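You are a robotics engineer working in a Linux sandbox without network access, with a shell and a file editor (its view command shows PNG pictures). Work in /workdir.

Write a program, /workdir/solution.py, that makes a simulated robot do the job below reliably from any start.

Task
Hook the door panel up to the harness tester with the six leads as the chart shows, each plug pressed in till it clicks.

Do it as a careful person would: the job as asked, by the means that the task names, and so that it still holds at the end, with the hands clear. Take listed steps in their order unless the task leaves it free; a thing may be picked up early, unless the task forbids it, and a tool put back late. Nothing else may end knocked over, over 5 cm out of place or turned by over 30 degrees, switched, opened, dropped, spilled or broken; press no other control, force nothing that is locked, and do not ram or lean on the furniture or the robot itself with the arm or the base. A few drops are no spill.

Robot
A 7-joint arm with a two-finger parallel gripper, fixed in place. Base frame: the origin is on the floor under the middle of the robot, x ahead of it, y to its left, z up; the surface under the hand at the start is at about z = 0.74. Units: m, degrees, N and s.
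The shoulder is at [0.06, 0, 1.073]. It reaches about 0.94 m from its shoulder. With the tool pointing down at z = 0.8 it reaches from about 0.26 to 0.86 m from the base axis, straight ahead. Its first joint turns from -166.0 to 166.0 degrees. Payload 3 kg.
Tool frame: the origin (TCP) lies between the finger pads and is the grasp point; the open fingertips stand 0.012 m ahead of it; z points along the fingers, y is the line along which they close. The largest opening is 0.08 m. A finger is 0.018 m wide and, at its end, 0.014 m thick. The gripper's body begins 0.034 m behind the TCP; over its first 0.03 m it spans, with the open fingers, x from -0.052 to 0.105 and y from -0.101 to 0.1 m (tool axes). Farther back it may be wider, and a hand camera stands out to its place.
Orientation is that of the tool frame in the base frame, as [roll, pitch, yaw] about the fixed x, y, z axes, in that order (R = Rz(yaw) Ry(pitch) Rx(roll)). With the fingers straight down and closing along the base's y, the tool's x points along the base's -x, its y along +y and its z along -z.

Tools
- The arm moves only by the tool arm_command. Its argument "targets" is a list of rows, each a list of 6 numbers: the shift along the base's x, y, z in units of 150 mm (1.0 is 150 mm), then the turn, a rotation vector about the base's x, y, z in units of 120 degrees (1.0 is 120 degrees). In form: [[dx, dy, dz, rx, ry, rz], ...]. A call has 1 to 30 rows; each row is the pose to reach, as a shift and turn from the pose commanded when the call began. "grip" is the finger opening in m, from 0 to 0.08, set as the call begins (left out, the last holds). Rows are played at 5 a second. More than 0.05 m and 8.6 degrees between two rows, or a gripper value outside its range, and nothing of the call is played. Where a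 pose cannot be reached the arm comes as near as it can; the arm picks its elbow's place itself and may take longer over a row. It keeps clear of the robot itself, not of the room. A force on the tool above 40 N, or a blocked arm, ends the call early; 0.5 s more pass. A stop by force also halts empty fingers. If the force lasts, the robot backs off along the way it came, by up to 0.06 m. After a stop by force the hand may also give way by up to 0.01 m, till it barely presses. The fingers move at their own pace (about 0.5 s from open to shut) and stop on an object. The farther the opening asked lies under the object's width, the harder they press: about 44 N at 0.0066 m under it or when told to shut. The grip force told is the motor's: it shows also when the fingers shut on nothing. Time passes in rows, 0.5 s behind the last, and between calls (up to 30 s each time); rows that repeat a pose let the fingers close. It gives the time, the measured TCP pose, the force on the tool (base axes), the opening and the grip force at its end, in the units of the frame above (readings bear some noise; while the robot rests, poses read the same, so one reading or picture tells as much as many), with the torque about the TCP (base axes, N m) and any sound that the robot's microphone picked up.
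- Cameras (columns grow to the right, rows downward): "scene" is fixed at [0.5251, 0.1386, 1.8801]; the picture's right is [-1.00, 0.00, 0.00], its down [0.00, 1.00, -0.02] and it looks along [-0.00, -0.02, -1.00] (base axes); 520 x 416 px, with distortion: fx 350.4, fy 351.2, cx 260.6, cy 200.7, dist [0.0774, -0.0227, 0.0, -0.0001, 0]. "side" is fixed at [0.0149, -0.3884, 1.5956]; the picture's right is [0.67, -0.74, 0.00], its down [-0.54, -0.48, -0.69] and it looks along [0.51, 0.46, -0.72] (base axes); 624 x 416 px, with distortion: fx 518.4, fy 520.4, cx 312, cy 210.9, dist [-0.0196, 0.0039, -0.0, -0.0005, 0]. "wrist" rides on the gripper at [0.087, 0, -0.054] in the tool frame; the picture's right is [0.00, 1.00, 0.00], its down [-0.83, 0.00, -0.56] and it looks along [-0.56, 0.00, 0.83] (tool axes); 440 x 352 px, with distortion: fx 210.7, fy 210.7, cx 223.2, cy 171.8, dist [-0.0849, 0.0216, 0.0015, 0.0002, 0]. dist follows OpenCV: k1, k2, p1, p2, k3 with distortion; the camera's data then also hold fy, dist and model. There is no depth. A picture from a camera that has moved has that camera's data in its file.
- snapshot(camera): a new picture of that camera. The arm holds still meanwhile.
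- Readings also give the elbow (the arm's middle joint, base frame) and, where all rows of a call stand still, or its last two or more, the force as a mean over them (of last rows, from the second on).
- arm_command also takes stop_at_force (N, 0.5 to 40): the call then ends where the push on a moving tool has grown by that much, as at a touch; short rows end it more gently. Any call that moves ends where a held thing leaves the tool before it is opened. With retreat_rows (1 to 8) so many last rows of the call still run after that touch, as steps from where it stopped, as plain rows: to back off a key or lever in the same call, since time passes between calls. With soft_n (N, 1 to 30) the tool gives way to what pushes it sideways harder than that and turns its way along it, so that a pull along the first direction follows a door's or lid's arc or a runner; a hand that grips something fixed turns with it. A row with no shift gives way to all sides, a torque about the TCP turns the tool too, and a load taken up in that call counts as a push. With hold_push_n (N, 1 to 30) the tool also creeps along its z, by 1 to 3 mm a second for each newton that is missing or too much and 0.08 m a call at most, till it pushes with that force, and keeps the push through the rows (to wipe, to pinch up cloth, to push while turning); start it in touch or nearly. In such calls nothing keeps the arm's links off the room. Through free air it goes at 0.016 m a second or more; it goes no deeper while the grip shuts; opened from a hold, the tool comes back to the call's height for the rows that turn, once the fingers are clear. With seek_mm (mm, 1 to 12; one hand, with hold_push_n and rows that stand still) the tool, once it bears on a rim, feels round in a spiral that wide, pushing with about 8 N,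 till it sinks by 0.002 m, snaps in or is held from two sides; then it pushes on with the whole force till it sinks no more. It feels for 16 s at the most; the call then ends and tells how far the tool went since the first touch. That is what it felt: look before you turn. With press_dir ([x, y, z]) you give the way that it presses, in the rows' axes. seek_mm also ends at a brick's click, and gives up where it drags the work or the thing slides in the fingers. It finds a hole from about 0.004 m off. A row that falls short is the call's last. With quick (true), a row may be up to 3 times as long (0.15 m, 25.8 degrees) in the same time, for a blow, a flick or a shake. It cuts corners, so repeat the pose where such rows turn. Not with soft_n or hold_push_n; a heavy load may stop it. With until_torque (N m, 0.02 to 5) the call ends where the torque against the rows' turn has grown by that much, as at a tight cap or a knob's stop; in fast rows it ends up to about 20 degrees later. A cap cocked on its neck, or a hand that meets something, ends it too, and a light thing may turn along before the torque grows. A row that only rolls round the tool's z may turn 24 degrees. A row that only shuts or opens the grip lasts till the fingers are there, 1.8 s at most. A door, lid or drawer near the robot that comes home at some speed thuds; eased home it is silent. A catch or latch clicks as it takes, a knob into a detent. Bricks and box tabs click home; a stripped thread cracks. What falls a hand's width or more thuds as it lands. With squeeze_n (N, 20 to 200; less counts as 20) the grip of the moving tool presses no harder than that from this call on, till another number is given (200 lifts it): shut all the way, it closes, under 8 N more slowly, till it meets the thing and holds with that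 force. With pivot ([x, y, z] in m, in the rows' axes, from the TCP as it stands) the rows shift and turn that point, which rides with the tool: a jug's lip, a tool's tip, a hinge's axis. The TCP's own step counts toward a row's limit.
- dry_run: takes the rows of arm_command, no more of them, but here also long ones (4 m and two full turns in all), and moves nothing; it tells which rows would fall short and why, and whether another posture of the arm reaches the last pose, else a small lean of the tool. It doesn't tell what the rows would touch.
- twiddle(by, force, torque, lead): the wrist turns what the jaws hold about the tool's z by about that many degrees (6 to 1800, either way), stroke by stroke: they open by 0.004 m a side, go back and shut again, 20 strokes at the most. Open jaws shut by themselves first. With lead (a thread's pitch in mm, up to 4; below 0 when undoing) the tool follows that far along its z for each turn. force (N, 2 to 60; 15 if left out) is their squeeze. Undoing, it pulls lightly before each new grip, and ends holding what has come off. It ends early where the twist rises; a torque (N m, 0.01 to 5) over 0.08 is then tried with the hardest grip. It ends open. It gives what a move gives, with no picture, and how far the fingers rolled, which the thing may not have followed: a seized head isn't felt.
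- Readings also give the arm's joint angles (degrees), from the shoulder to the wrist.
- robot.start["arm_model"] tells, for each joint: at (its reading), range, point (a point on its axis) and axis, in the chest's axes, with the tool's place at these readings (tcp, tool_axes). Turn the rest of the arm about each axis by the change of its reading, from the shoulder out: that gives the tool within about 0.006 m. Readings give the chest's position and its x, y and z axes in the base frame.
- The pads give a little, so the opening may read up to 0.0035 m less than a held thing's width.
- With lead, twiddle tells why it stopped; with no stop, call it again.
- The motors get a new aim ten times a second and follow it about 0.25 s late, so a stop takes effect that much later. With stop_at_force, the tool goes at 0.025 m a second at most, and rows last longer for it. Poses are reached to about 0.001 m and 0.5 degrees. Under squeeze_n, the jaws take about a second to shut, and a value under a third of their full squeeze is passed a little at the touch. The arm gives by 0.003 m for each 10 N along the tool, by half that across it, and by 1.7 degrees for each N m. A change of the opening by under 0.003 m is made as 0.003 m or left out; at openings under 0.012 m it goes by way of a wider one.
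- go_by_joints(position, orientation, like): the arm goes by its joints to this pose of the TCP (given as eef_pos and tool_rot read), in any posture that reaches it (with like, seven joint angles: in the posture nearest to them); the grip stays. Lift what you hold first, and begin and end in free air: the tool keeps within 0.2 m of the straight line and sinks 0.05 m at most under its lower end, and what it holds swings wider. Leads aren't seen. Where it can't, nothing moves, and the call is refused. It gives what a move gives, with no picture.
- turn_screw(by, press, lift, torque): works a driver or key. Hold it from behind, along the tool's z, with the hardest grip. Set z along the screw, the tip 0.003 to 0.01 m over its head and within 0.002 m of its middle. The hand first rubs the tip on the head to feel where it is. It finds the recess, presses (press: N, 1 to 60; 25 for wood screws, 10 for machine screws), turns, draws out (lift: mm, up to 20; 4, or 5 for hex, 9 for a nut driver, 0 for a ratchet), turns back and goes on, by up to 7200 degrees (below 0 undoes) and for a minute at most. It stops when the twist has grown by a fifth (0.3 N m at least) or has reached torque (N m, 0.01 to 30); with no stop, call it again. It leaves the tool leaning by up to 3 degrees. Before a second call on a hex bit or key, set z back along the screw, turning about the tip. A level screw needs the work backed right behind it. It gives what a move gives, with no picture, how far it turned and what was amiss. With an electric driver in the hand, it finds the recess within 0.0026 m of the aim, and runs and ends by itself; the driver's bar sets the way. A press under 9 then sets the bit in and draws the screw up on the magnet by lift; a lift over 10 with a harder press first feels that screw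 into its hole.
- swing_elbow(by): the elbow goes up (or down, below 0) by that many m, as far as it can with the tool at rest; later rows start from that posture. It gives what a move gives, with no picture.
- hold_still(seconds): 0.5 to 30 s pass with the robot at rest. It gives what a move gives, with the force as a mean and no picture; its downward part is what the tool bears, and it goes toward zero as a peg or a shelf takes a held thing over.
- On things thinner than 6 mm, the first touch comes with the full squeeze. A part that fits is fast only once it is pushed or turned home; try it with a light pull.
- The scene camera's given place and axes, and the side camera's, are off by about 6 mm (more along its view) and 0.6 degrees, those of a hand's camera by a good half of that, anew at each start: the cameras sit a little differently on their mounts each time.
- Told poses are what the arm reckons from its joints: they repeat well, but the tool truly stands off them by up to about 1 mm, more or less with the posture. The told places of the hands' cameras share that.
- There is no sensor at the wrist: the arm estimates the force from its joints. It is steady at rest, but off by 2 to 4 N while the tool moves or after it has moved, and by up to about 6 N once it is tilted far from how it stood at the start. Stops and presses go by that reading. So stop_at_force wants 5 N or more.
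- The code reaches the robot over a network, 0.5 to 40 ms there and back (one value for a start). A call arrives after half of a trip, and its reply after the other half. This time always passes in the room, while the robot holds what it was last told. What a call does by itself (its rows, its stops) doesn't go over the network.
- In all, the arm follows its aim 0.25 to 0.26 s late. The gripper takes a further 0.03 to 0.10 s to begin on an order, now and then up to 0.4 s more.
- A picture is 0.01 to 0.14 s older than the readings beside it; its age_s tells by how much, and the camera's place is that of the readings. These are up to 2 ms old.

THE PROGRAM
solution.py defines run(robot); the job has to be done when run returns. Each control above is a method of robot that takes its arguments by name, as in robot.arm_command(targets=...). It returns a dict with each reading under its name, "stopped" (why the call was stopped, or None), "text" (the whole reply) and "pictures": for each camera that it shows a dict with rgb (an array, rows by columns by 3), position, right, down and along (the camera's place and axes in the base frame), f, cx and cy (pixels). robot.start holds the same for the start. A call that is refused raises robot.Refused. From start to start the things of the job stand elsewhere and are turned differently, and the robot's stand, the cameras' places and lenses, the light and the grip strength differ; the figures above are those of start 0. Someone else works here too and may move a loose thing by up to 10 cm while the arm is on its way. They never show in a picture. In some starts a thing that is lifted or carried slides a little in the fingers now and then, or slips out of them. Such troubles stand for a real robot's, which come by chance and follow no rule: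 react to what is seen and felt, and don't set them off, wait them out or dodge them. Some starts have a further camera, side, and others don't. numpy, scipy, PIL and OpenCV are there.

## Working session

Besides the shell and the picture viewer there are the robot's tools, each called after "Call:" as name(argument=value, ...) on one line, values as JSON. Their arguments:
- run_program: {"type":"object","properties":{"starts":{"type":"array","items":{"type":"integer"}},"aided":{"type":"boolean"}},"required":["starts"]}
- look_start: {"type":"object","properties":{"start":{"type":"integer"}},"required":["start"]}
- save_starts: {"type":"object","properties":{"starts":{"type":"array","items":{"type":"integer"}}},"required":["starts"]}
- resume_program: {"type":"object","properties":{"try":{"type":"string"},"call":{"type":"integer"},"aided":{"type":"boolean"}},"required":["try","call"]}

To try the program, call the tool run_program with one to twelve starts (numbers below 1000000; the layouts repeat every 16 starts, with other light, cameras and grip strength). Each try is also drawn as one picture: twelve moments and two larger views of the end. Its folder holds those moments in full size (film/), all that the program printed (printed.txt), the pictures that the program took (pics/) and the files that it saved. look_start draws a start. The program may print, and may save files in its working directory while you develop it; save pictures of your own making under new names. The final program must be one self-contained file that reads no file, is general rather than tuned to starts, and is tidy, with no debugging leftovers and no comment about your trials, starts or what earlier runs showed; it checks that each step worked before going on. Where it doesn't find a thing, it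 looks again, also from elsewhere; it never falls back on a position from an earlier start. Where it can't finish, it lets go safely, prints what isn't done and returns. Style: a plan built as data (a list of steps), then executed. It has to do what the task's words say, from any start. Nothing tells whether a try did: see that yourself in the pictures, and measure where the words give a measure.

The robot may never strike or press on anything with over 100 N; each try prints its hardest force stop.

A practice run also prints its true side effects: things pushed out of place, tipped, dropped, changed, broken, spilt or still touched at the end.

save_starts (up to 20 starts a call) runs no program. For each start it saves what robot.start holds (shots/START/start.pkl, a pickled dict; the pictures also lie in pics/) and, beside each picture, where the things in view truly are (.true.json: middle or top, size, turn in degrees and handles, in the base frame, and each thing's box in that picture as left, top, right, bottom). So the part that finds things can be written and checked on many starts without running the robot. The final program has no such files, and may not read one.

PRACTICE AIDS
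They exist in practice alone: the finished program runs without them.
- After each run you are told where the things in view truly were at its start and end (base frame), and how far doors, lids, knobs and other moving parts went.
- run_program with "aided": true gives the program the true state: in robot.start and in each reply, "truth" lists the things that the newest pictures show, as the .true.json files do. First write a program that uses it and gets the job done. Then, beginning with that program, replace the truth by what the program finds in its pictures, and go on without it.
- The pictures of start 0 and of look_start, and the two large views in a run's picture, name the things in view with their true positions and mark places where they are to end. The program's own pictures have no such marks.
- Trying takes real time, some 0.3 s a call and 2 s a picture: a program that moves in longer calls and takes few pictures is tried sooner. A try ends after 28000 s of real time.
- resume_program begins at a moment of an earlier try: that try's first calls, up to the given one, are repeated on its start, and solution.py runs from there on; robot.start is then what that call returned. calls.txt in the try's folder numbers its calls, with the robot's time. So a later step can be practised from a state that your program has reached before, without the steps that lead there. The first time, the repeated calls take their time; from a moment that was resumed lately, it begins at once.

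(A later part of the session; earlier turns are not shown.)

```bash
cd /workdir && cat src/e_plugs.py src/f_bench.py
```

```text
# ---------------------------------------------------------------- finding plugs

# A plug's frame: amid its body, z toward the nose, y across the wide side.
THICK, WIDE, LONG = 0.015, 0.018, 0.028
TIP = 0.0245                        # from the body's middle to the end of the nose
NOSE = 0.011
CHROMA = {"red": (0.75, 0.135, 0.115), "orange": (0.635, 0.285, 0.08), "yellow": (0.52, 0.42, 0.06),
          "green": (0.16, 0.59, 0.25), "blue": (0.11, 0.27, 0.62)}
DULL = np.array([0.37, 0.33, 0.30], np.float32)
FACES = np.array([[0, 1, 3, 2], [4, 6, 7, 5], [0, 4, 5, 1], [2, 3, 7, 6], [0, 2, 6, 4], [1, 5, 7, 3]])
EDGES = np.array([(a, b) for a, b in itertools.combinations(range(8), 2) if a ^ b in (1, 2, 4)])
ROUND_FACE = np.array([[sum(((a, b) == pair) - ((b, a) == pair) for pair in zip(face, face[1:] + face))
                        for a, b in EDGES.tolist()] for face in FACES.tolist()], float)


def block(low, high):
    """The eight corners of an upright block."""
    return np.array(list(itertools.product(*zip(low, high))), float)


def taper(z0, half0, z1, half1):
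    corners = block((-1, -1, z0), (1, 1, z1))
    corners[0::2, :2] *= half0
    corners[1::2, :2] *= half1
    return corners


PLUG_PARTS = np.array([taper(-0.0135, (0.0073, 0.0088), 0.0135, (0.0073, 0.0088)),     # body
                       taper(0.0135, (0.0035, 0.005), TIP, (0.0035, 0.005)),           # nose
                       taper(-0.022, 0.0024, -0.0135, 0.0034),                         # sleeve
                       taper(-0.032, 0.0018, -0.023, 0.0018)])                         # cable


class View:
    """A hand-camera picture sorted into the leads' colours and black."""

    def __init__(self, picture, balance):
        self.picture = picture
        rgb = cv2.GaussianBlur(picture.rgb, (0, 0), 0.6) * balance
        light = rgb.sum(2, keepdims=True)
        tint = (rgb + 30 * DULL) / (light + 30) - DULL
        tones = np.array(list(CHROMA.values()), np.float32) - DULL
        lengths = np.linalg.norm(tones, axis=1)
        along = tint @ (tones / lengths[:, None]).T
        amount = np.clip((along / lengths - 0.5) * 4 + 0.5, 0, 1) * (along == along.max(2, keepdims=True))
        self.colour = dict(zip(CHROMA, np.moveaxis(amount, 2, 0)))
        brown = (np.abs(tint - (0.03, 0.0, -0.03)).max(2) < 0.025) & (light[..., 0] > 90)
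        table = np.median(light[brown]) if brown.mean() > 0.05 else np.median(light) * 0.6
        neutral = np.clip((0.055 - np.abs(tint + DULL - 1 / 3).max(2)) / 0.02, 0, 1)
        self.colour["white"] = np.clip((rgb[..., 2] / table - 0.38) / 0.14, 0, 1) * neutral
        self.dark = np.clip((0.52 - light[..., 0] / table) / 0.2, 0, 1) * (1 - amount.max(2))
        self.bare = (np.abs(tint - (0.03, 0.0, -0.03)).max(2) < 0.04) & (self.dark < 0.2)
        self.open = np.ones(light.shape[:2], np.float32)
        self.telling = {name: self.open.copy() for name in self.colour}

    def blank(self, corners, masks):
        """Clear the masks where a convex thing with these corners shows."""
        share = np.linspace(0, 1, 9)[:, None, None]
        points = (corners[EDGES[:, 0]] * share + corners[EDGES[:, 1]] * (1 - share)).reshape(-1, 3)
        points = points[apply(inverse(self.picture.pose), points)[:, 2] > 0.01]
        if len(points) > 2:
            outline = cv2.convexHull(np.rint(self.picture.project(points)).astype(np.int32))
            for mask in masks:
                cv2.fillConvexPoly(mask, outline, 0.0)

    def own(self, colour):
        return self.colour[colour] * self.telling[colour] * self.open

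    def clutter(self):
        return np.max([self.own(colour) for colour in self.colour], 0)

    def evidence(self, colour):
        """For each part of a plug, what every pixel says for it, summed along the rows."""
        own, dark, telling = self.own(colour), self.dark, self.telling[colour]
        other = np.clip(1 - own - dark, 0, 1)
        black = dark - other - 0.2 * own
        votes = [own - other * telling - 0.2 * dark, black, black, own - 0.3 * other * telling]
        return [np.cumsum(np.pad(v * self.open, 1), 1, dtype=np.float32) for v in votes]

    def filled(self, colour, points, size):
        """How far a patch of this size round each point has the colour, from 0 to 1."""
        distance = np.linalg.norm(points - self.picture.pose[:3, 3], axis=-1).mean()
        width = int(size * self.picture.focal[0] / distance) // 2 * 2 + 1
        return self.picture.sample(cv2.blur(self.own(colour), (width, width)), points)


class PlugFit:
    """Scores plug poses by how well their outlines enclose the right pixels."""

    def __init__(self, views, colour):
        self.views = [(view.picture, view.evidence(colour)) for view in views]
        self.random = np.random.default_rng(0)

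    def scores(self, positions, rotations):
        """About 1 for a plug that is there, by pose and view."""
        corners = np.einsum("nij,pcj->npci", rotations, PLUG_PARTS) + positions[:, None, None]
        share = ((np.arange(5) + 0.5) / 5)[:, None].astype(np.float32)
        scores = []
        for picture, sums in self.views:
            pixels = picture.project(corners).astype(np.float32)
            a = pixels[:, :, FACES[:, 2]] - pixels[:, :, FACES[:, 0]]
            b = pixels[:, :, FACES[:, 3]] - pixels[:, :, FACES[:, 1]]
            outline = (a[..., 0] * b[..., 1] > a[..., 1] * b[..., 0]) @ ROUND_FACE
            first, span = pixels[:, :, EDGES[:, 0]], pixels[:, :, EDGES[:, 1]] - pixels[:, :, EDGES[:, 0]]
            spots = (first[..., None, :] + span[..., None, :] * share).reshape(len(pixels), 4, -1, 2)
            read = np.stack([cv2.remap(sums[part], spots[:, part, :, 0] + 0.5, spots[:, part, :, 1] + 1,
                                       cv2.INTER_LINEAR, borderMode=cv2.BORDER_REPLICATE)
                             for part in range(4)], 1).reshape(len(pixels), 4, 12, -1).mean(-1)
            depth = apply(inverse(picture.pose), positions.mean(0))[2]
            scores.append((read * outline * span[..., 1]).sum((1, 2))
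                          / (0.027 * picture.focal[0] / depth) ** 2)
        return np.array(scores).T

    def climb(self, poses_of, start, spread, cost=None, rounds=10, count=120):
        """The best (score, pose, values) near start, where poses_of maps values to poses."""
        mean, shape = np.array(start, float), np.diag(np.square(spread))
        for _ in range(rounds):
            values = self.random.multivariate_normal(mean, shape, count)
            values[0] = mean
            positions, rotations = poses_of(values)
            scores = self.scores(positions, rotations).mean(1)
            if cost:
                scores = scores - cost(positions, rotations)
            order = np.argsort(-scores)[:count // 8]
            steps = values[order] - mean
            mean, shape = values[order].mean(0), 0.3 * shape + 0.7 * steps.T @ steps / len(order)
        best = order[0]
        return scores[best], frame(positions[best], rotations[best]), values[best]

    def lying(self, centre, floor):
        """The best (score, pose) of a plug that lies flat near this centre."""
        fits = []
        for roll, half in ((0, THICK / 2), (90, WIDE / 2)):
            def poses_of(v):
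                spin = Rotation.from_rotvec(np.outer(v[:, 2], Z), degrees=True).as_matrix()
                return (np.c_[v[:, :2], np.full(len(v), floor + half)],
                        spin @ turn(Y, 90) @ turn(Z, roll))
            trials = np.array([(*centre[:2], yaw) for yaw in range(0, 360, 10)])
            yaw = trials[self.scores(*poses_of(trials)).mean(1).argmax(), 2]
            fits += [self.climb(poses_of, (*centre[:2], yaw + flip), (0.002, 0.002, 8), rounds=7, count=64)
                     for flip in (0, 180)]
        return max(fits, key=lambda fit: fit[0])[:2]

    def free(self, centre):
        """The best (score, pose) of a plug near this centre, however it is turned."""
        trials = Rotation.random(600, random_state=0).as_matrix()
        order = np.argsort(-self.scores(np.tile(centre, (600, 1)), trials).mean(1))
        seeds = []
        for rotation in trials[order]:
            if len(seeds) < 3 and all(rotation[:, 2] @ seed[:, 2] < 0.6 for seed in seeds):
                seeds.append(rotation)

        def under_table(positions, rotations):
            lowest = (rotations[:, 2] @ PLUG_PARTS[:2].reshape(-1, 3).T).min(1) + positions[:, 2]
            return 40 * np.maximum(TABLE_Z - 0.001 - lowest, 0)

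        fits = [self.climb(lambda v: (v[:, :3], seed @ Rotation.from_rotvec(v[:, 3:], degrees=True).as_matrix()),
                           (*centre, 0, 0, 0), (0.002,) * 3 + (12, 12, 25), under_table)
                for seed in seeds + [seeds[0] @ turn(Y, 180)]]
        return max(fits, key=lambda fit: fit[0])[:2]

    def best(self, centre):
        """A flat pose where it explains the pictures nearly as well as any, else the free one."""
        free = self.free(centre)
        if free[1][2, 3] < TABLE_Z + 0.018:
            flat = self.lying(free[1][:3, 3], TABLE_Z)
            if flat[0] > free[0] - 0.05:
                return flat
        return free

    def score(self, pose):
        return self.scores(pose[None, :3, 3], pose[None, :3, :3]).mean()

    def near(self, pose):
        """The best (score, pose) by a small level shift and turn."""
        def poses_of(v):
            spin = Rotation.from_rotvec(np.outer(v[:, 2], Z), degrees=True).as_matrix()
            return pose[:3, 3] + np.c_[v[:, :2], np.zeros(len(v))], spin @ pose[:3, :3]

        return self.climb(poses_of, (0, 0, 0), (0.002, 0.002, 4), rounds=7, count=80)[:2]


def find_plugs(views, colour, around, reach):
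    """The plugs of this colour that all the views show near a point, as (score, pose)."""
    offsets = np.arange(-reach, reach, 0.003)
    layers = np.array([plane_points(frame((*around[:2], TABLE_Z + z)), offsets, offsets)
                       for z in np.r_[np.arange(0.008, 0.05, 0.005), np.arange(0.055, 0.14, 0.008)]])
    filled = np.array([np.min([view.filled(colour, layer, 0.013) for view in views], 0)
                       for layer in layers])
    points, fit, plugs = layers[filled > 0.6], PlugFit(views, colour), []
    merit = filled[filled > 0.6] - 3 * (points[:, 2] - TABLE_Z)
    while len(points) and len(plugs) < 4:
        seed = points[merit.argmax()]
        plugs.append(fit.best(points[np.linalg.norm(points - seed, axis=1) < 0.012].mean(0)))
        apart = [np.linalg.norm(np.cross(points - centre, unit(centre - view.picture.pose[:3, 3])), axis=1)
                 for view in views for centre in (seed, plugs[-1][1][:3, 3])]
        keep = np.min(apart, 0) > 0.017
        points, merit = points[keep], merit[keep]
    return [(score, pose) for score, pose in plugs if score > 0.45]


# ---------------------------------------------------------------- room for the hand

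def skin(low, high, step):
    """Points on the surface of a block."""
    axes = [np.linspace(a, b, int(abs(b - a) / step) + 2) for a, b in zip(low, high)]
    points = np.array(list(itertools.product(*axes)))
    return points[(np.isclose(points, low) | np.isclose(points, high)).any(1)]


HAND_BODY = np.vstack([skin((-0.023, -0.101, -0.046), (0.023, 0.101, -0.034), 0.012),     # palm
                       skin((-0.033, -0.103, -0.100), (0.033, 0.103, -0.046), 0.018),
                       skin((-0.054, -0.025, -0.100), (-0.033, 0.025, -0.044), 0.012),    # its back
                       skin((0.060, -0.030, -0.100), (0.106, 0.030, -0.056), 0.012),      # camera
                       skin((-0.05, -0.05, -0.28), (0.05, 0.05, -0.10), 0.03)])           # wrist
FINGER = np.vstack([skin((-0.009, 0, -0.009), (0.009, 0.014, 0.012), 0.007),
                    skin((-0.0105, 0.002, -0.034), (0.0105, 0.025, -0.016), 0.012)])


def finger_points(opening):
    return np.vstack([FINGER + Y * opening / 2, (FINGER + Y * opening / 2) * (1, -1, 1)])


class Bench:
    """What stands on the table, and which sockets hold a plug."""

    def __init__(self, tester, panel, chart):
        self.tester, self.panel, self.chart = tester, panel, chart
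        self.seated = {}                                        # (box, socket) -> colour
        self.middle = (tester.place[:3] + panel.place[:3]) / 2

    @staticmethod
    def bounds(box):
        near, far = DEPTH[box.name]
        return (-BOX_END, near, -HEIGHT[box.name]), (BOX_END, far, 0)

    def solids(self):
        """Everything rigid, as (frame, low corner, high corner)."""
        width, height = CHART_SIZE
        foot = frame(self.chart[:3, 3], turn(Z, heading(self.chart[:3, 0])))
        solids = [(box.pose, *self.bounds(box)) for box in (self.tester, self.panel)]
        solids += [(self.panel.pose, (-0.17, -0.103, 0), (0.16, -0.058, 0.021)),
                   (self.chart, (-width / 2 - 0.005, 0, -0.03), (width / 2 + 0.005, height + 0.005, 0.008)),
                   (foot, (-width / 2 - 0.005, 0, 0), (width / 2 + 0.005, 0.18, 0.006))]
        return solids + [(box.pose, (SOCKET_X[i] - 0.009, -0.008, 0), (SOCKET_X[i] + 0.009, 0.008, 0.034))
                         for box, i in self.seated]

    def clearance(self, points):
        """How far the points stay from the things on the table."""
        gaps = []
        for pose, low, high in self.solids():
            local = apply(inverse(pose), points)
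            gaps.append(np.maximum(low - local, local - high).max(-1).min())
        return min(gaps)

    def room(self, pose, opening):
        """How far the hand stays from those things and, but for its fingers, from a lying plug."""
        body, fingers = apply(pose, HAND_BODY), apply(pose, finger_points(opening))
        return min(self.clearance(np.vstack([body, fingers])), body[:, 2].min() - TABLE_Z - 0.012)

    def mask(self, view):
        """Tell a view where fixed things show in a lead's colour."""
        width, height = CHART_SIZE
        view.blank(apply(self.chart, block((-width / 2 - 0.005, -0.003, -0.02), (width / 2 + 0.005, height + 0.01, 0))),
                   view.telling.values())
        view.blank(apply(self.tester.pose, block((-0.17, 0.046, 0), (0.02, 0.084, 0))), [view.telling["blue"]])
        view.blank(apply(self.panel.pose, block((0.06, -0.10, 0), (0.105, -0.06, 0.018))),
                   [view.telling["orange"], view.telling["yellow"]])
        for box in (self.tester, self.panel):
            low, high = self.bounds(box)
            view.blank(apply(box.pose, block(np.array(low) - 0.002, np.array(high) + 0.002)),
                       [view.telling["white"]])
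```

```bash
cd /workdir && cat src/g_job.py src/z_dev.py src/zz_run.py
```

```text
# ---------------------------------------------------------------- the job

CABLE = 0.345                       # from plug to plug
CRUISE_Z = TABLE_Z + 0.26           # the tool passes over the plugged leads at this height
UPRIGHT = 12.0                      # a plug is stood up to this angle from the fingers' line


class Hold:
    """How a plug sits between the fingers: its middle, its angle toward the camera, the side held."""

    def __init__(self, x, z, angle, wide):
        self.x, self.z, self.angle, self.wide = x, z, angle, wide

    @property
    def pose(self):
        return frame((self.x, 0, self.z), turn(Y, self.angle) @ turn(Z, 0 if self.wide else 90))

    @property
    def tip(self):
        return apply(self.pose, Z * TIP)

    @property
    def width(self):
        return WIDE if self.wide else THICK


class Job:
    def __init__(self, robot):
        self.robot, self.arm = robot, Arm(robot)
        self.bench = self.balance = self.wiring = self.hold = None
        self.last_seen = {}                                     # colour -> where a loose plug lay
        self.views = []                                         # the newest pair of views

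    # ------------------------------------------------------------ moving and looking

    def move(self, *goals, **options):
        """A move through free air."""
        why = self.arm.go(*goals, **options)
        if why:
            raise Trouble(f"the arm stopped: {why}")
        if np.linalg.norm(self.arm.position - goals[-1][:3, 3]) > 0.006:
            raise Trouble("the arm fell short")

    def travel(self, goal, **options):
        """Up, across and down to the goal with an empty hand."""
        start = self.arm.pose
        floor = max(start[2, 3], goal[2, 3])
        for z in (floor, max(floor, CRUISE_Z), max(floor, CRUISE_Z + 0.1)):
            above = [shifted(pose, Z * (z - pose[2, 3])) for pose in (start, goal)]
            across = self.arm.line(*above)
            crowded = z < CRUISE_Z and self.bench and self.bench.seated and any(
                abs(apply(inverse(self.bench.panel.pose), pose[:3, 3])[0]) < BOX_END + 0.06 for pose in across)
            if not crowded and (not self.bench or min(self.bench.room(pose, 0.08) for pose in across) > 0.015):
                break
        self.move(*above, goal, goal, **options)

    def strain(self, pose):
        """How awkward a pose is for the arm: 0 is easy, infinite is out of reach."""
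        joints = self.arm.posture(pose)
        if joints is None:
            return np.inf
        excess = [abs(joints[4]) - 50, 5 - joints[5], abs(joints[6] + 45) - 130, 40 - joints[3], joints[3] - 160]
        return np.sum(np.maximum(excess, 0)) / 30

    def view(self, holding=False):
        view = View(self.arm.snap(), self.balance)
        self.bench.mask(view)
        pose, half = self.arm.pose, self.arm.state["opening"] / 2
        view.blank(apply(pose, block((-0.03, -0.1, -0.05), (0.027, 0.1, -0.033))), [view.open])
        for side in (-1, 1):
            finger = taper(-0.034, (0.012, 0.014), 0.013, (0.010, 0.008)) + Y * (half + 0.0075)
            finger[0::2, 1] += 0.006
            view.blank(apply(pose, finger * (1, side, 1)), [view.open])
        return view

    def look_at(self, target, distance):
        """Two views of a place on the table, from points well apart."""
        options = []
        outward = heading(target)
        for facing, tilt, further in itertools.product((0, -40, 40, 80), (15, 0, -15), (0, 0.05)):
            centre = self.arm.viewpoint(target, distance + further, outward + facing, tilt)
            pair = [shifted(centre, centre[:3, 1] * side * 0.3 * distance) for side in (-1, 1)]
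            options.append((abs(facing) / 80 + (15 - tilt) / 40 + further * 20, pair))
        best = (np.inf, None)
        for cost, pair in sorted(options, key=lambda option: option[0]):
            if cost < best[0] and min(self.bench.room(pose, 0.08) for pose in pair) > 0.02:
                best = min(best, (cost + sum(map(self.strain, pair)), pair), key=lambda option: option[0])
        if best[1] is None:
            raise Trouble("no place to look from")
        self.views = []
        for pose in sorted(best[1], key=lambda pose: np.linalg.norm(pose[:3, 3] - self.arm.position)):
            self.travel(pose, grip=0.08)
            self.views.append(self.view())
        return self.views

    # ------------------------------------------------------------ getting to know the bench

    def rough_boxes(self):
        """Find both boxes: where the fixed cameras show a row of sockets, else all round."""
        places = [(box.place[:3], box.away) for name, data in self.robot.start["pictures"].items()
                  for score, box, _ in socket_rows(Picture(data), "tester")[:2] if score > 0.7]
        places = places[:2] + [(apply(frame(Z * TABLE_Z, turn(Z, a)), X * 0.58), a) for a in (0, 40, -40, 75, -75)]
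        for place, away in places:
            self.travel(self.arm.viewpoint(place, 0.36, away, 15), grip=0.08)
            picture = self.arm.snap()
            boxes = find_boxes(picture)
            if boxes:
                return picture, boxes
        raise Trouble("the tester and the panel were not found")

    def survey(self):
        """Measure the boxes, the hand camera's mounting and the chart's place; read the chart."""
        overview, (tester, panel) = self.rough_boxes()
        gap, pictures = (tester.place[:3] + panel.place[:3]) / 2, [overview]
        for along, facing, tilt in ((0, 165, 12), (-0.03, 80, 0), (0, 0, 0), (0.03, -65, 22)):
            self.travel(self.arm.viewpoint(gap + tester.pose[:3, 0] * along, 0.21, tester.away + facing, tilt))
            pictures.append(self.arm.snap())
        self.travel(self.arm.viewpoint(apply(panel.pose, Y * -0.03), 0.2, panel.away, 20))
        labels = self.arm.snap()
        self.arm.correction = adjust(pictures + [labels], (tester, panel))
        paper = labels.sample(labels.rgb, plane_points(panel.pose, np.arange(-0.16, 0.16, 0.001),
                                                       np.arange(-0.04, -0.027, 0.001))).reshape(-1, 3)
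        white = paper[paper.sum(1) > np.percentile(paper.sum(1), 70)].mean(0)
        self.balance = white.mean() / white
        for along in (0, -0.1, 0.1):
            self.travel(self.arm.viewpoint(apply(tester.pose, (along, 0.23, 0.1)), 0.34, tester.away, -25))
            try:
                sheet = self.arm.snap()
                chart = find_chart(sheet, tester)
                self.wiring = read_chart(sheet, chart, labels, panel)
                self.bench = Bench(tester, panel, chart)
                return
            except Trouble as trouble:
                print(f"{trouble}; looking from elsewhere")
        raise Trouble("the chart could not be read")

    def loose_plugs(self, colour, around, reach):
        """The unplugged plugs of this colour in the newest views."""
        sockets = [box.sockets[i] + Z * LONG / 2 for (box, i), c in self.bench.seated.items() if c == colour]
        plugs = [pose for _, pose in find_plugs(self.views, colour, around, reach)
                 if all(np.linalg.norm(pose[:3, 3] - socket) > 0.025 for socket in sockets)]
        if plugs:
            self.last_seen[colour] = np.mean([pose[:3, 3] for pose in plugs[:2]], 0)
        return plugs[:2]

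    def scan_table(self):
        """Note where the leads lie."""
        self.sides = {}
        for side in (1, -1):
            place = self.bench.middle + self.bench.panel.pose[:3, 0] * 0.3 * side
            place[2] = TABLE_Z
            self.sides[side] = self.look_at(place + self.bench.panel.pose[:3, 1] * 0.02, 0.36)
            for colour, _, _ in self.wiring:
                self.loose_plugs(colour, place, 0.26)

    def locate(self, colour):
        """Look for the loose plugs of a lead: where they were, then all over the table."""
        pose = self.bench.panel.pose
        places = [apply(pose, (x, y, -HEIGHT["panel"])) for x, y in
                  ((-0.3, 0.05), (0.3, 0.05), (0, 0.03), (-0.45, 0), (0.45, 0), (-0.25, 0.2), (0.25, 0.2))]
        if colour in self.last_seen:
            places.sort(key=lambda place: np.linalg.norm(place - self.last_seen[colour]))
            places.insert(0, None)
        for place in places:
            try:
                if place is not None:
                    self.look_at(place, 0.36)
                    if not self.loose_plugs(colour, place, 0.26):
                        continue
                for _ in range(2):
                    place = self.last_seen[colour]
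                    self.look_at(place, 0.23)
                    plugs = self.loose_plugs(colour, place, 0.15)
                    if not plugs or np.linalg.norm(self.last_seen[colour] - place) < 0.06:
                        break
                if plugs:
                    return plugs
            except Trouble as trouble:
                print(f"{trouble}; looking from elsewhere")
        raise Trouble(f"no loose {colour} plug was found")

    # ------------------------------------------------------------ picking a plug up

    def grasps(self, plug, must_be_wide):
        """Ways to take a plug, as (cost, tool pose, hold, opening)."""
        clutter = [(view.picture, view.clutter()) for view in self.views]
        for wide, flip, angle, roll, skew in itertools.product(
                (True, False), (0, 180), range(-90, 91, 10), (0, -12, 12, -22, 22, -34, 34), (0, -14, 14)):
            hold = Hold(0, 0.004, angle, wide)
            hold.x, _, hold.z = apply(hold.pose, Z * 0.003)
            hold.x += 0.002 * np.sign(angle)
            pose = (plug @ frame(rotation=turn(Z, flip + roll)) @ inverse(hold.pose)
                    @ frame(rotation=turn(Z, skew)))
            lean = angle_between(pose[:3, 2], -Z)
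            if lean > 42 or (must_be_wide and not wide):
                continue
            opening = hold.width + 0.009 + 0.0002 * abs(roll) + 0.0004 * abs(skew)
            fingers = apply(pose, finger_points(opening))
            rise = max(TABLE_Z + 0.003 - fingers[:, 2].min(), 0)
            pose = shifted(pose, Z * rise)
            hold.x, _, hold.z = apply(inverse(pose), plug[:3, 3])
            low = fingers[fingers[:, 2] + rise < TABLE_Z + 0.017][None] + Z * rise
            crowd = np.min([picture.sample(mask, low) for picture, mask in clutter], 0).sum() if low.size else 0
            cost = (max(abs(angle) - 15, 0) / 50 + (abs(roll) / 20) ** 2 + abs(skew) / 14 + lean / 150
                    + 0.15 * (angle < 0) + crowd / 8 + rise * 60)
            yield cost, pose, hold, opening

    def best_grasp(self, plugs, must_be_wide):
        options = [(*grasp, plug) for plug in plugs for grasp in self.grasps(plug, must_be_wide)]
        best = (np.inf, None)
        for cost, pose, hold, opening, plug in sorted(options, key=lambda option: option[0]):
            if cost >= best[0]:
                break
            hover = shifted(pose, pose[:3, 2] * -0.05)
            room = min(self.bench.room(pose, opening), self.bench.room(hover, opening))
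            if room > 0.004:
                cost += max(0.01 - room, 0) * 50 + max(self.strain(pose), self.strain(hover))
                best = min(best, (cost, (pose, hold, opening, plug)), key=lambda option: option[0])
        if best[1] is None:
            raise Trouble("the hand has no room to take the plug")
        return best[1]

    def pick(self, colour, must_be_wide):
        pose, hold, opening, plug = self.best_grasp(self.locate(colour), must_be_wide)
        self.travel(shifted(pose, pose[:3, 2] * -0.05), grip=opening)
        score, seen = PlugFit([self.view()], colour).near(plug)
        if score < 0.35 or np.linalg.norm((seen - plug)[:3, 3]) > 0.007:
            raise Trouble("the plug is no longer where it lay")
        pose = seen @ inverse(plug) @ pose
        self.move(shifted(pose, pose[:3, 2] * -0.018))
        self.arm.go(pose, stop_at_force=9)
        if np.linalg.norm(self.arm.position - pose[:3, 3]) > 0.004:
            raise Trouble("the fingers met something beside the plug")
        self.arm.play([self.arm.pose], grip=0.0, squeeze_n=20)
        width = self.arm.state["opening"]
        if not THICK - 0.002 < width < WIDE + 0.001:
            raise Trouble(f"the fingers closed to {width:.4f} m, which is no plug")
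        hold.wide = width > (THICK + WIDE) / 2 - 0.0003
        self.hold = hold
        self.move(shifted(self.arm.pose, Z * 0.06), step=0.02)
        self.measure(colour, (0.003, 0.003, 8))

    def measure(self, colour, spread, wall=None):
        """See how the plug sits in the fingers; wall = (n, d) adds that n . tip = d in tool axes."""
        if not THICK - 0.002 < self.arm.state["opening"] < WIDE + 0.001:
            self.hold = None
            raise Trouble("the plug has slipped out")
        old, tool = self.hold, self.arm.pose
        fit = PlugFit([self.view()], colour)

        def poses_of(v):
            spin = Rotation.from_rotvec(np.outer(v[:, 2] - old.angle, Y), degrees=True).as_matrix()
            return apply(tool, np.c_[v[:, 0], np.zeros(len(v)), v[:, 1]]), tool[:3, :3] @ spin @ old.pose[:3, :3]

        def cost(positions, rotations):
            local = apply(inverse(tool), positions)
            return 0.002 * (((local - old.pose[:3, 3]) / spread[0]) ** 2).sum(1)

        score, _, values = fit.climb(poses_of, (old.x, old.z, old.angle), spread, cost)
        self.hold = Hold(*values, old.wide)
        return score

    # ------------------------------------------------------------ standing a plug up

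    def walls(self):
        """Top edges to lever a plug's nose against, as (point, outward direction)."""
        for box, y in ((self.bench.tester, 0.04), (self.bench.tester, 0.0), (self.bench.panel, -0.035)):
            for side in (-1, 1):
                yield apply(box.pose, (side * BOX_END, y, 0)), box.pose[:3, 0] * side

    def levering(self, edge, outward, lean):
        """Tool poses that swing the held plug into line by leaning its nose on a wall."""
        hold, sign = self.hold, np.sign(self.hold.angle)
        axis = hold.pose[:3, 2]
        lever = (hold.tip - Z * 0.003) @ axis + 0.005
        pivot = hold.tip - axis * lever
        facing = heading(outward * sign)
        half = 0.0035 if hold.wide else 0.005
        lean = min(lean, abs(hold.angle) - UPRIGHT)
        slants = np.linspace(abs(hold.angle) - lean, UPRIGHT, int((abs(hold.angle) - lean - UPRIGHT) / 4) + 2)
        stages = [(slant, lean) for slant in slants] + [(UPRIGHT, a) for a in np.linspace(lean, 0, int(lean / 4) + 1)[1:]]
        poses = []
        for (slant, tilt), depth in zip(stages, np.linspace(0.011, 0.007, len(stages))):
            sin, cos = np.sin(np.radians(slant)), np.cos(np.radians(slant))
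            pose = hand(edge + outward * (lever * sin + half * cos) + Z * (lever * cos - depth), facing, -sign * tilt)
            poses.append(pose @ frame(-pivot))
        after = Hold(0, 0, sign * UPRIGHT, hold.wide)
        after.x, _, after.z = pivot + after.pose[:3, 2] * (lever - TIP)
        return [shifted(poses[0], outward * 0.005)] + poses, after

    def stand_up(self, colour, anchor):
        """Turn the held plug until it points along the fingers."""
        best = (np.inf, None)
        for (edge, outward), lean in itertools.product(self.walls(), (24, 16, 8, 0)):
            poses, after = self.levering(edge, outward, lean)
            cost = np.linalg.norm(edge - self.arm.position) * 5 + (24 - lean) / 40
            if anchor is not None:
                cost += max(np.linalg.norm(edge - anchor) - 0.18, 0) * 30
            if cost < best[0] and min(self.bench.room(pose, self.hold.width) for pose in poses[::3] + poses[-1:]) > 0.003:
                cost += max(self.strain(poses[0]), self.strain(poses[-1]))
                best = min(best, (cost, (poses, after, outward)), key=lambda option: option[0])
        if best[1] is None:
            raise Trouble("no wall to stand the plug up against")
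        poses, after, outward = best[1]
        self.carry(shifted(poses[0], Z * 0.03 + outward * 0.01), anchor, TABLE_Z + 0.15)
        self.move(poses[0], step=0.015)
        self.move(*poses[1:], squeeze_n=20)
        self.hold = after
        self.move(shifted(self.arm.pose, outward * 0.004), shifted(self.arm.pose, outward * 0.015 + Z * 0.04), step=0.02)
        self.measure(colour, (0.003, 0.003, 6))

    def carry(self, goal, anchor, z):
        """Take the held plug over to a goal at about this height, as far as its lead allows."""
        start = self.arm.pose
        z = max(z, goal[2, 3])
        across = self.arm.line(shifted(start, Z * (z - start[2, 3])), shifted(goal, Z * (z - goal[2, 3])), 0.025)
        across.insert(0, shifted(start, Z * (z - start[2, 3])))
        if anchor is not None:
            for pose in across:
                apart = np.linalg.norm((pose[:3, 3] - anchor)[:2])
                top = anchor[2] + np.sqrt(max((CABLE - 0.09) ** 2 - apart ** 2, 0))
                pose[2, 3] = min(z, max(top, min(start[2, 3], goal[2, 3])))
        self.move(*across, goal, step=0.03)

    # ------------------------------------------------------------ plugging in

    def insertion(self, box, index, toward):
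        """The tool pose with the held plug's tip at the socket's mouth."""
        best = (np.inf, None)
        for facing in box.away + np.array((0, 180) if self.hold.wide else (90, -90)):
            pose = hand(box.sockets[index], facing, -self.hold.angle) @ frame(-self.hold.tip)
            tail = turn(Z, facing)[:, 0] * np.sign(self.hold.angle)
            if self.bench.room(shifted(pose, -Z * NOSE), self.hold.width) > -0.002:
                swing = abs(self.arm.parts(pose)[1] - self.arm.parts(self.arm.pose)[1])
                cost = self.strain(pose) + swing / 200 - 0.3 * tail @ unit(toward - pose[:3, 3])
                best = min(best, (cost, pose), key=lambda option: option[0])
        if best[1] is None:
            raise Trouble("the hand has no room at the socket")
        return best[1]

    def tail_place(self, index):
        """A clear place on the table for the loose end of a lead whose other end is in the panel."""
        side, panel = np.sign(SOCKET_X[index]), self.bench.panel
        x = max(abs(SOCKET_X[index]) + 0.24, BOX_END + 0.12)
        return apply(panel.pose, (side * x, 0.02, -HEIGHT["panel"]))

    def lay_tail(self, box, index):
        """Lift the lead clear, lay its loose end beside the boxes, and come in over the socket."""
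        place = self.tail_place(index)
        goal = shifted(self.insertion(box, index, place), Z * 0.05)
        top = TABLE_Z + CABLE + 0.05
        start = self.arm.pose
        over = frame((*place[:2], top), goal[:3, :3])
        if np.linalg.norm((start - over)[:2, 3]) > 0.3:
            top += 0.17
        self.move(shifted(start, Z * (top - start[2, 3])), shifted(over, Z * (top - over[2, 3])), step=0.03)
        rise = np.arctan2(goal[2, 3] - TABLE_Z, np.linalg.norm((goal[:3, 3] - place)[:2]))
        inward = unit((goal[:3, 3] - place) * (1, 1, 0))
        arc = [frame(place + radius * (inward * np.cos(a) + Z * np.sin(a)), goal[:3, :3])
               for a, radius in zip(np.linspace(np.pi / 2, rise, 12),
                                    np.linspace(CABLE - 0.06, np.linalg.norm(goal[:3, 3] - place), 12))]
        self.move(*arc, step=0.025)
        return place

    def press_home(self, colour, box, index, toward):
        self.arm.play([self.arm.pose] * 2, grip=0.0, squeeze_n=200)
        self.measure(colour, (0.001, 0.001, 2))
        pose = self.insertion(box, index, toward)
        self.move(shifted(pose, Z * 0.004), step=0.015)
        self.arm.play([self.arm.pose] * 5, hold_push_n=25, seek_mm=4, press_dir=[0, 0, -1])
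        depth = pose[2, 3] - self.arm.position[2]
        heard = "snap" in self.arm.state["text"] or "click" in self.arm.state["text"]
        print(f"  pressed {depth * 1000:.1f} mm deep, click {heard}", np.round((self.arm.position - pose[:3, 3]) @ box.pose[:3, :3] * 1000, 1))
        if not heard:
            raise Trouble("no click")
        self.bench.seated[box, index] = colour

    def let_go(self):
        self.arm.play([self.arm.pose], grip=self.hold.width + 0.012)
        self.hold = None
        self.move(shifted(self.arm.pose, Z * 0.04), step=0.015)
        self.move(shifted(self.arm.pose, Z * (CRUISE_Z - self.arm.position[2])), step=0.03)

    def plug_in(self, colour, box, index):
        anchors = [b.sockets[i] + Z * 0.035 for (b, i), c in self.bench.seated.items() if c == colour]
        anchor = anchors[0] if anchors else None
        self.pick(colour, box is self.bench.panel)
        for _ in range(3):
            if abs(self.hold.angle) > UPRIGHT + 10:
                self.stand_up(colour, anchor)
        if anchor is None:
            toward = self.last_seen[colour] = self.lay_tail(box, index)
        else:
            toward = anchor
            self.carry(shifted(self.insertion(box, index, anchor), Z * 0.05), anchor, CRUISE_Z - 0.02)
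        self.press_home(colour, box, index, toward)
        self.let_go()


# ======== dev tail ========
import pickle, time, traceback
LOG = []
class Spy:
    def __init__(s, robot): s._r = robot; s.start = robot.start; s.n = 0; s.truth = None; s.job = None
    def __getattr__(s, name):
        f = getattr(s._r, name)
        def call(**kw):
            r = f(**kw); s.n += 1
            if r.get('truth'): s.truth = r['truth']
            if name == 'arm_command':
                extra = {k: v for k, v in r.items() if k not in ('stopped','text','clock','eef_pos','tool_rot','contact_force','torque','opening','finger_force','joint angles','elbow','chest position','chest axes','pictures','truth','mean force',"joints allow a turn about the tool's z of")}
                F = np.linalg.norm(r['contact_force'])
                LOG.append(dict(kind='move', n=s.n, kw={k: v for k, v in kw.items() if k != 'targets'}, rows=len(kw['targets']), r={k: v for k, v in r.items() if k not in ('pictures', 'truth', 'text')}))
                if r['stopped'] or extra or F > 7: note('call', s.n, 'F', np.round(r['contact_force'], 1), r['stopped'], extra)
            if name == 'snapshot':
                a = s.job.arm
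                LOG.append(dict(kind='pic', n=s.n, cam=kw['camera'], pic=r['pictures'][kw['camera']], truth=r.get('truth'), pose=a.pose, opening=a.state['opening'], stack=[x.name for x in traceback.extract_stack()[:-1] if x.name not in ('call', 'wrapped')][-5:]))
            return r
        return call
NOTES = []
def note(*a):
    NOTES.append(' '.join(str(x) for x in a))
print = note
def wrap_method(name, after):
    f = getattr(Job, name)
    def wrapped(self, *a, **k):
        r = f(self, *a, **k); after(self, r, *a, **k); return r
    setattr(Job, name, wrapped)
def true_hold(job, colour):
    best = None
    for t in job.robot.truth or []:
        if t['name'] == colour + ' plug':
            c = apply(inverse(job.arm.pose), t['centre'])
            if np.linalg.norm(c) < 0.04: best = (np.round(c * 1000, 1).tolist(), t.get('tilt'))
    return best
def after_measure(job, score, colour, *a, **k):
    h = job.hold; c = apply(h.pose, Z * 0.005); ax = job.arm.pose[:3, :3] @ h.pose[:3, 2]
    LOG.append(dict(kind='hold', n=job.robot.n, hold=(h.x, h.z, h.angle, h.wide), colour=colour, score=score))
    note('  hold@%d' % job.robot.n, 'x %.1f z %.1f ang %.1f wide %d score %.2f' % (h.x * 1000, h.z * 1000, h.angle, h.wide, score), '| est c', np.round(c[[0, 2]] * 1000, 1), 'tilt %.0f' % angle_between(ax, -Z), '| true', true_hold(job, colour))
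wrap_method('measure', after_measure)
def after_grasp(job, r, plugs, *a, **k):
    pose, hold, opening, plug = r; P = inverse(job.bench.panel.pose) @ plug
    LOG.append(dict(kind='plugs', n=job.robot.n, plugs=plugs, chosen=plug))
    note('  grasp@%d' % job.robot.n, 'plug', np.round(P[:2, 3], 3), 'h %.1f' % ((plug[2, 3] - TABLE_Z) * 1000), 'head %.0f pitch %.0f xup %.2f' % (heading(P[:3, 2]), 90 - angle_between(plug[:3, 2], Z), abs(plug[2, 0])), '| hold %.1f %.1f %d wide %d' % (hold.x * 1000, hold.z * 1000, hold.angle, hold.wide), 'lean %.0f open %.3f' % (angle_between(pose[:3, 2], -Z), opening), 'of', len(plugs))
wrap_method('best_grasp', after_grasp)
def finish(job):
    import builtins
    b = job.bench
    pickle.dump(dict(log=LOG, corr=job.arm.correction, balance=job.balance, bench=b and (b.tester.place, b.panel.place, b.chart)), open('log.pkl', 'wb'))
    open('notes.txt', 'w').write('\n'.join(NOTES) + '\n')
def run(robot):
    spy = Spy(robot); job = spy.job = Job(spy)
    try:
        job.survey(); job.scan_table()
        note(job.wiring, {k: np.round(apply(inverse(job.bench.panel.pose), v)[:2], 2).tolist() for k, v in job.last_seen.items()})
        for colour, t, p in sorted(job.wiring, key=lambda w: abs(SOCKET_X[w[2]]))[:2]:
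            note('==', colour, 'panel', p, 'call', spy.n); job.plug_in(colour, job.bench.panel, p)
            note('==', colour, 'tester', t, 'call', spy.n); job.plug_in(colour, job.bench.tester, t)
    except Exception:
        note(traceback.format_exc()[-600:])
    for cam in robot.start['pictures']: job.arm.snap(cam)
    finish(job)
```

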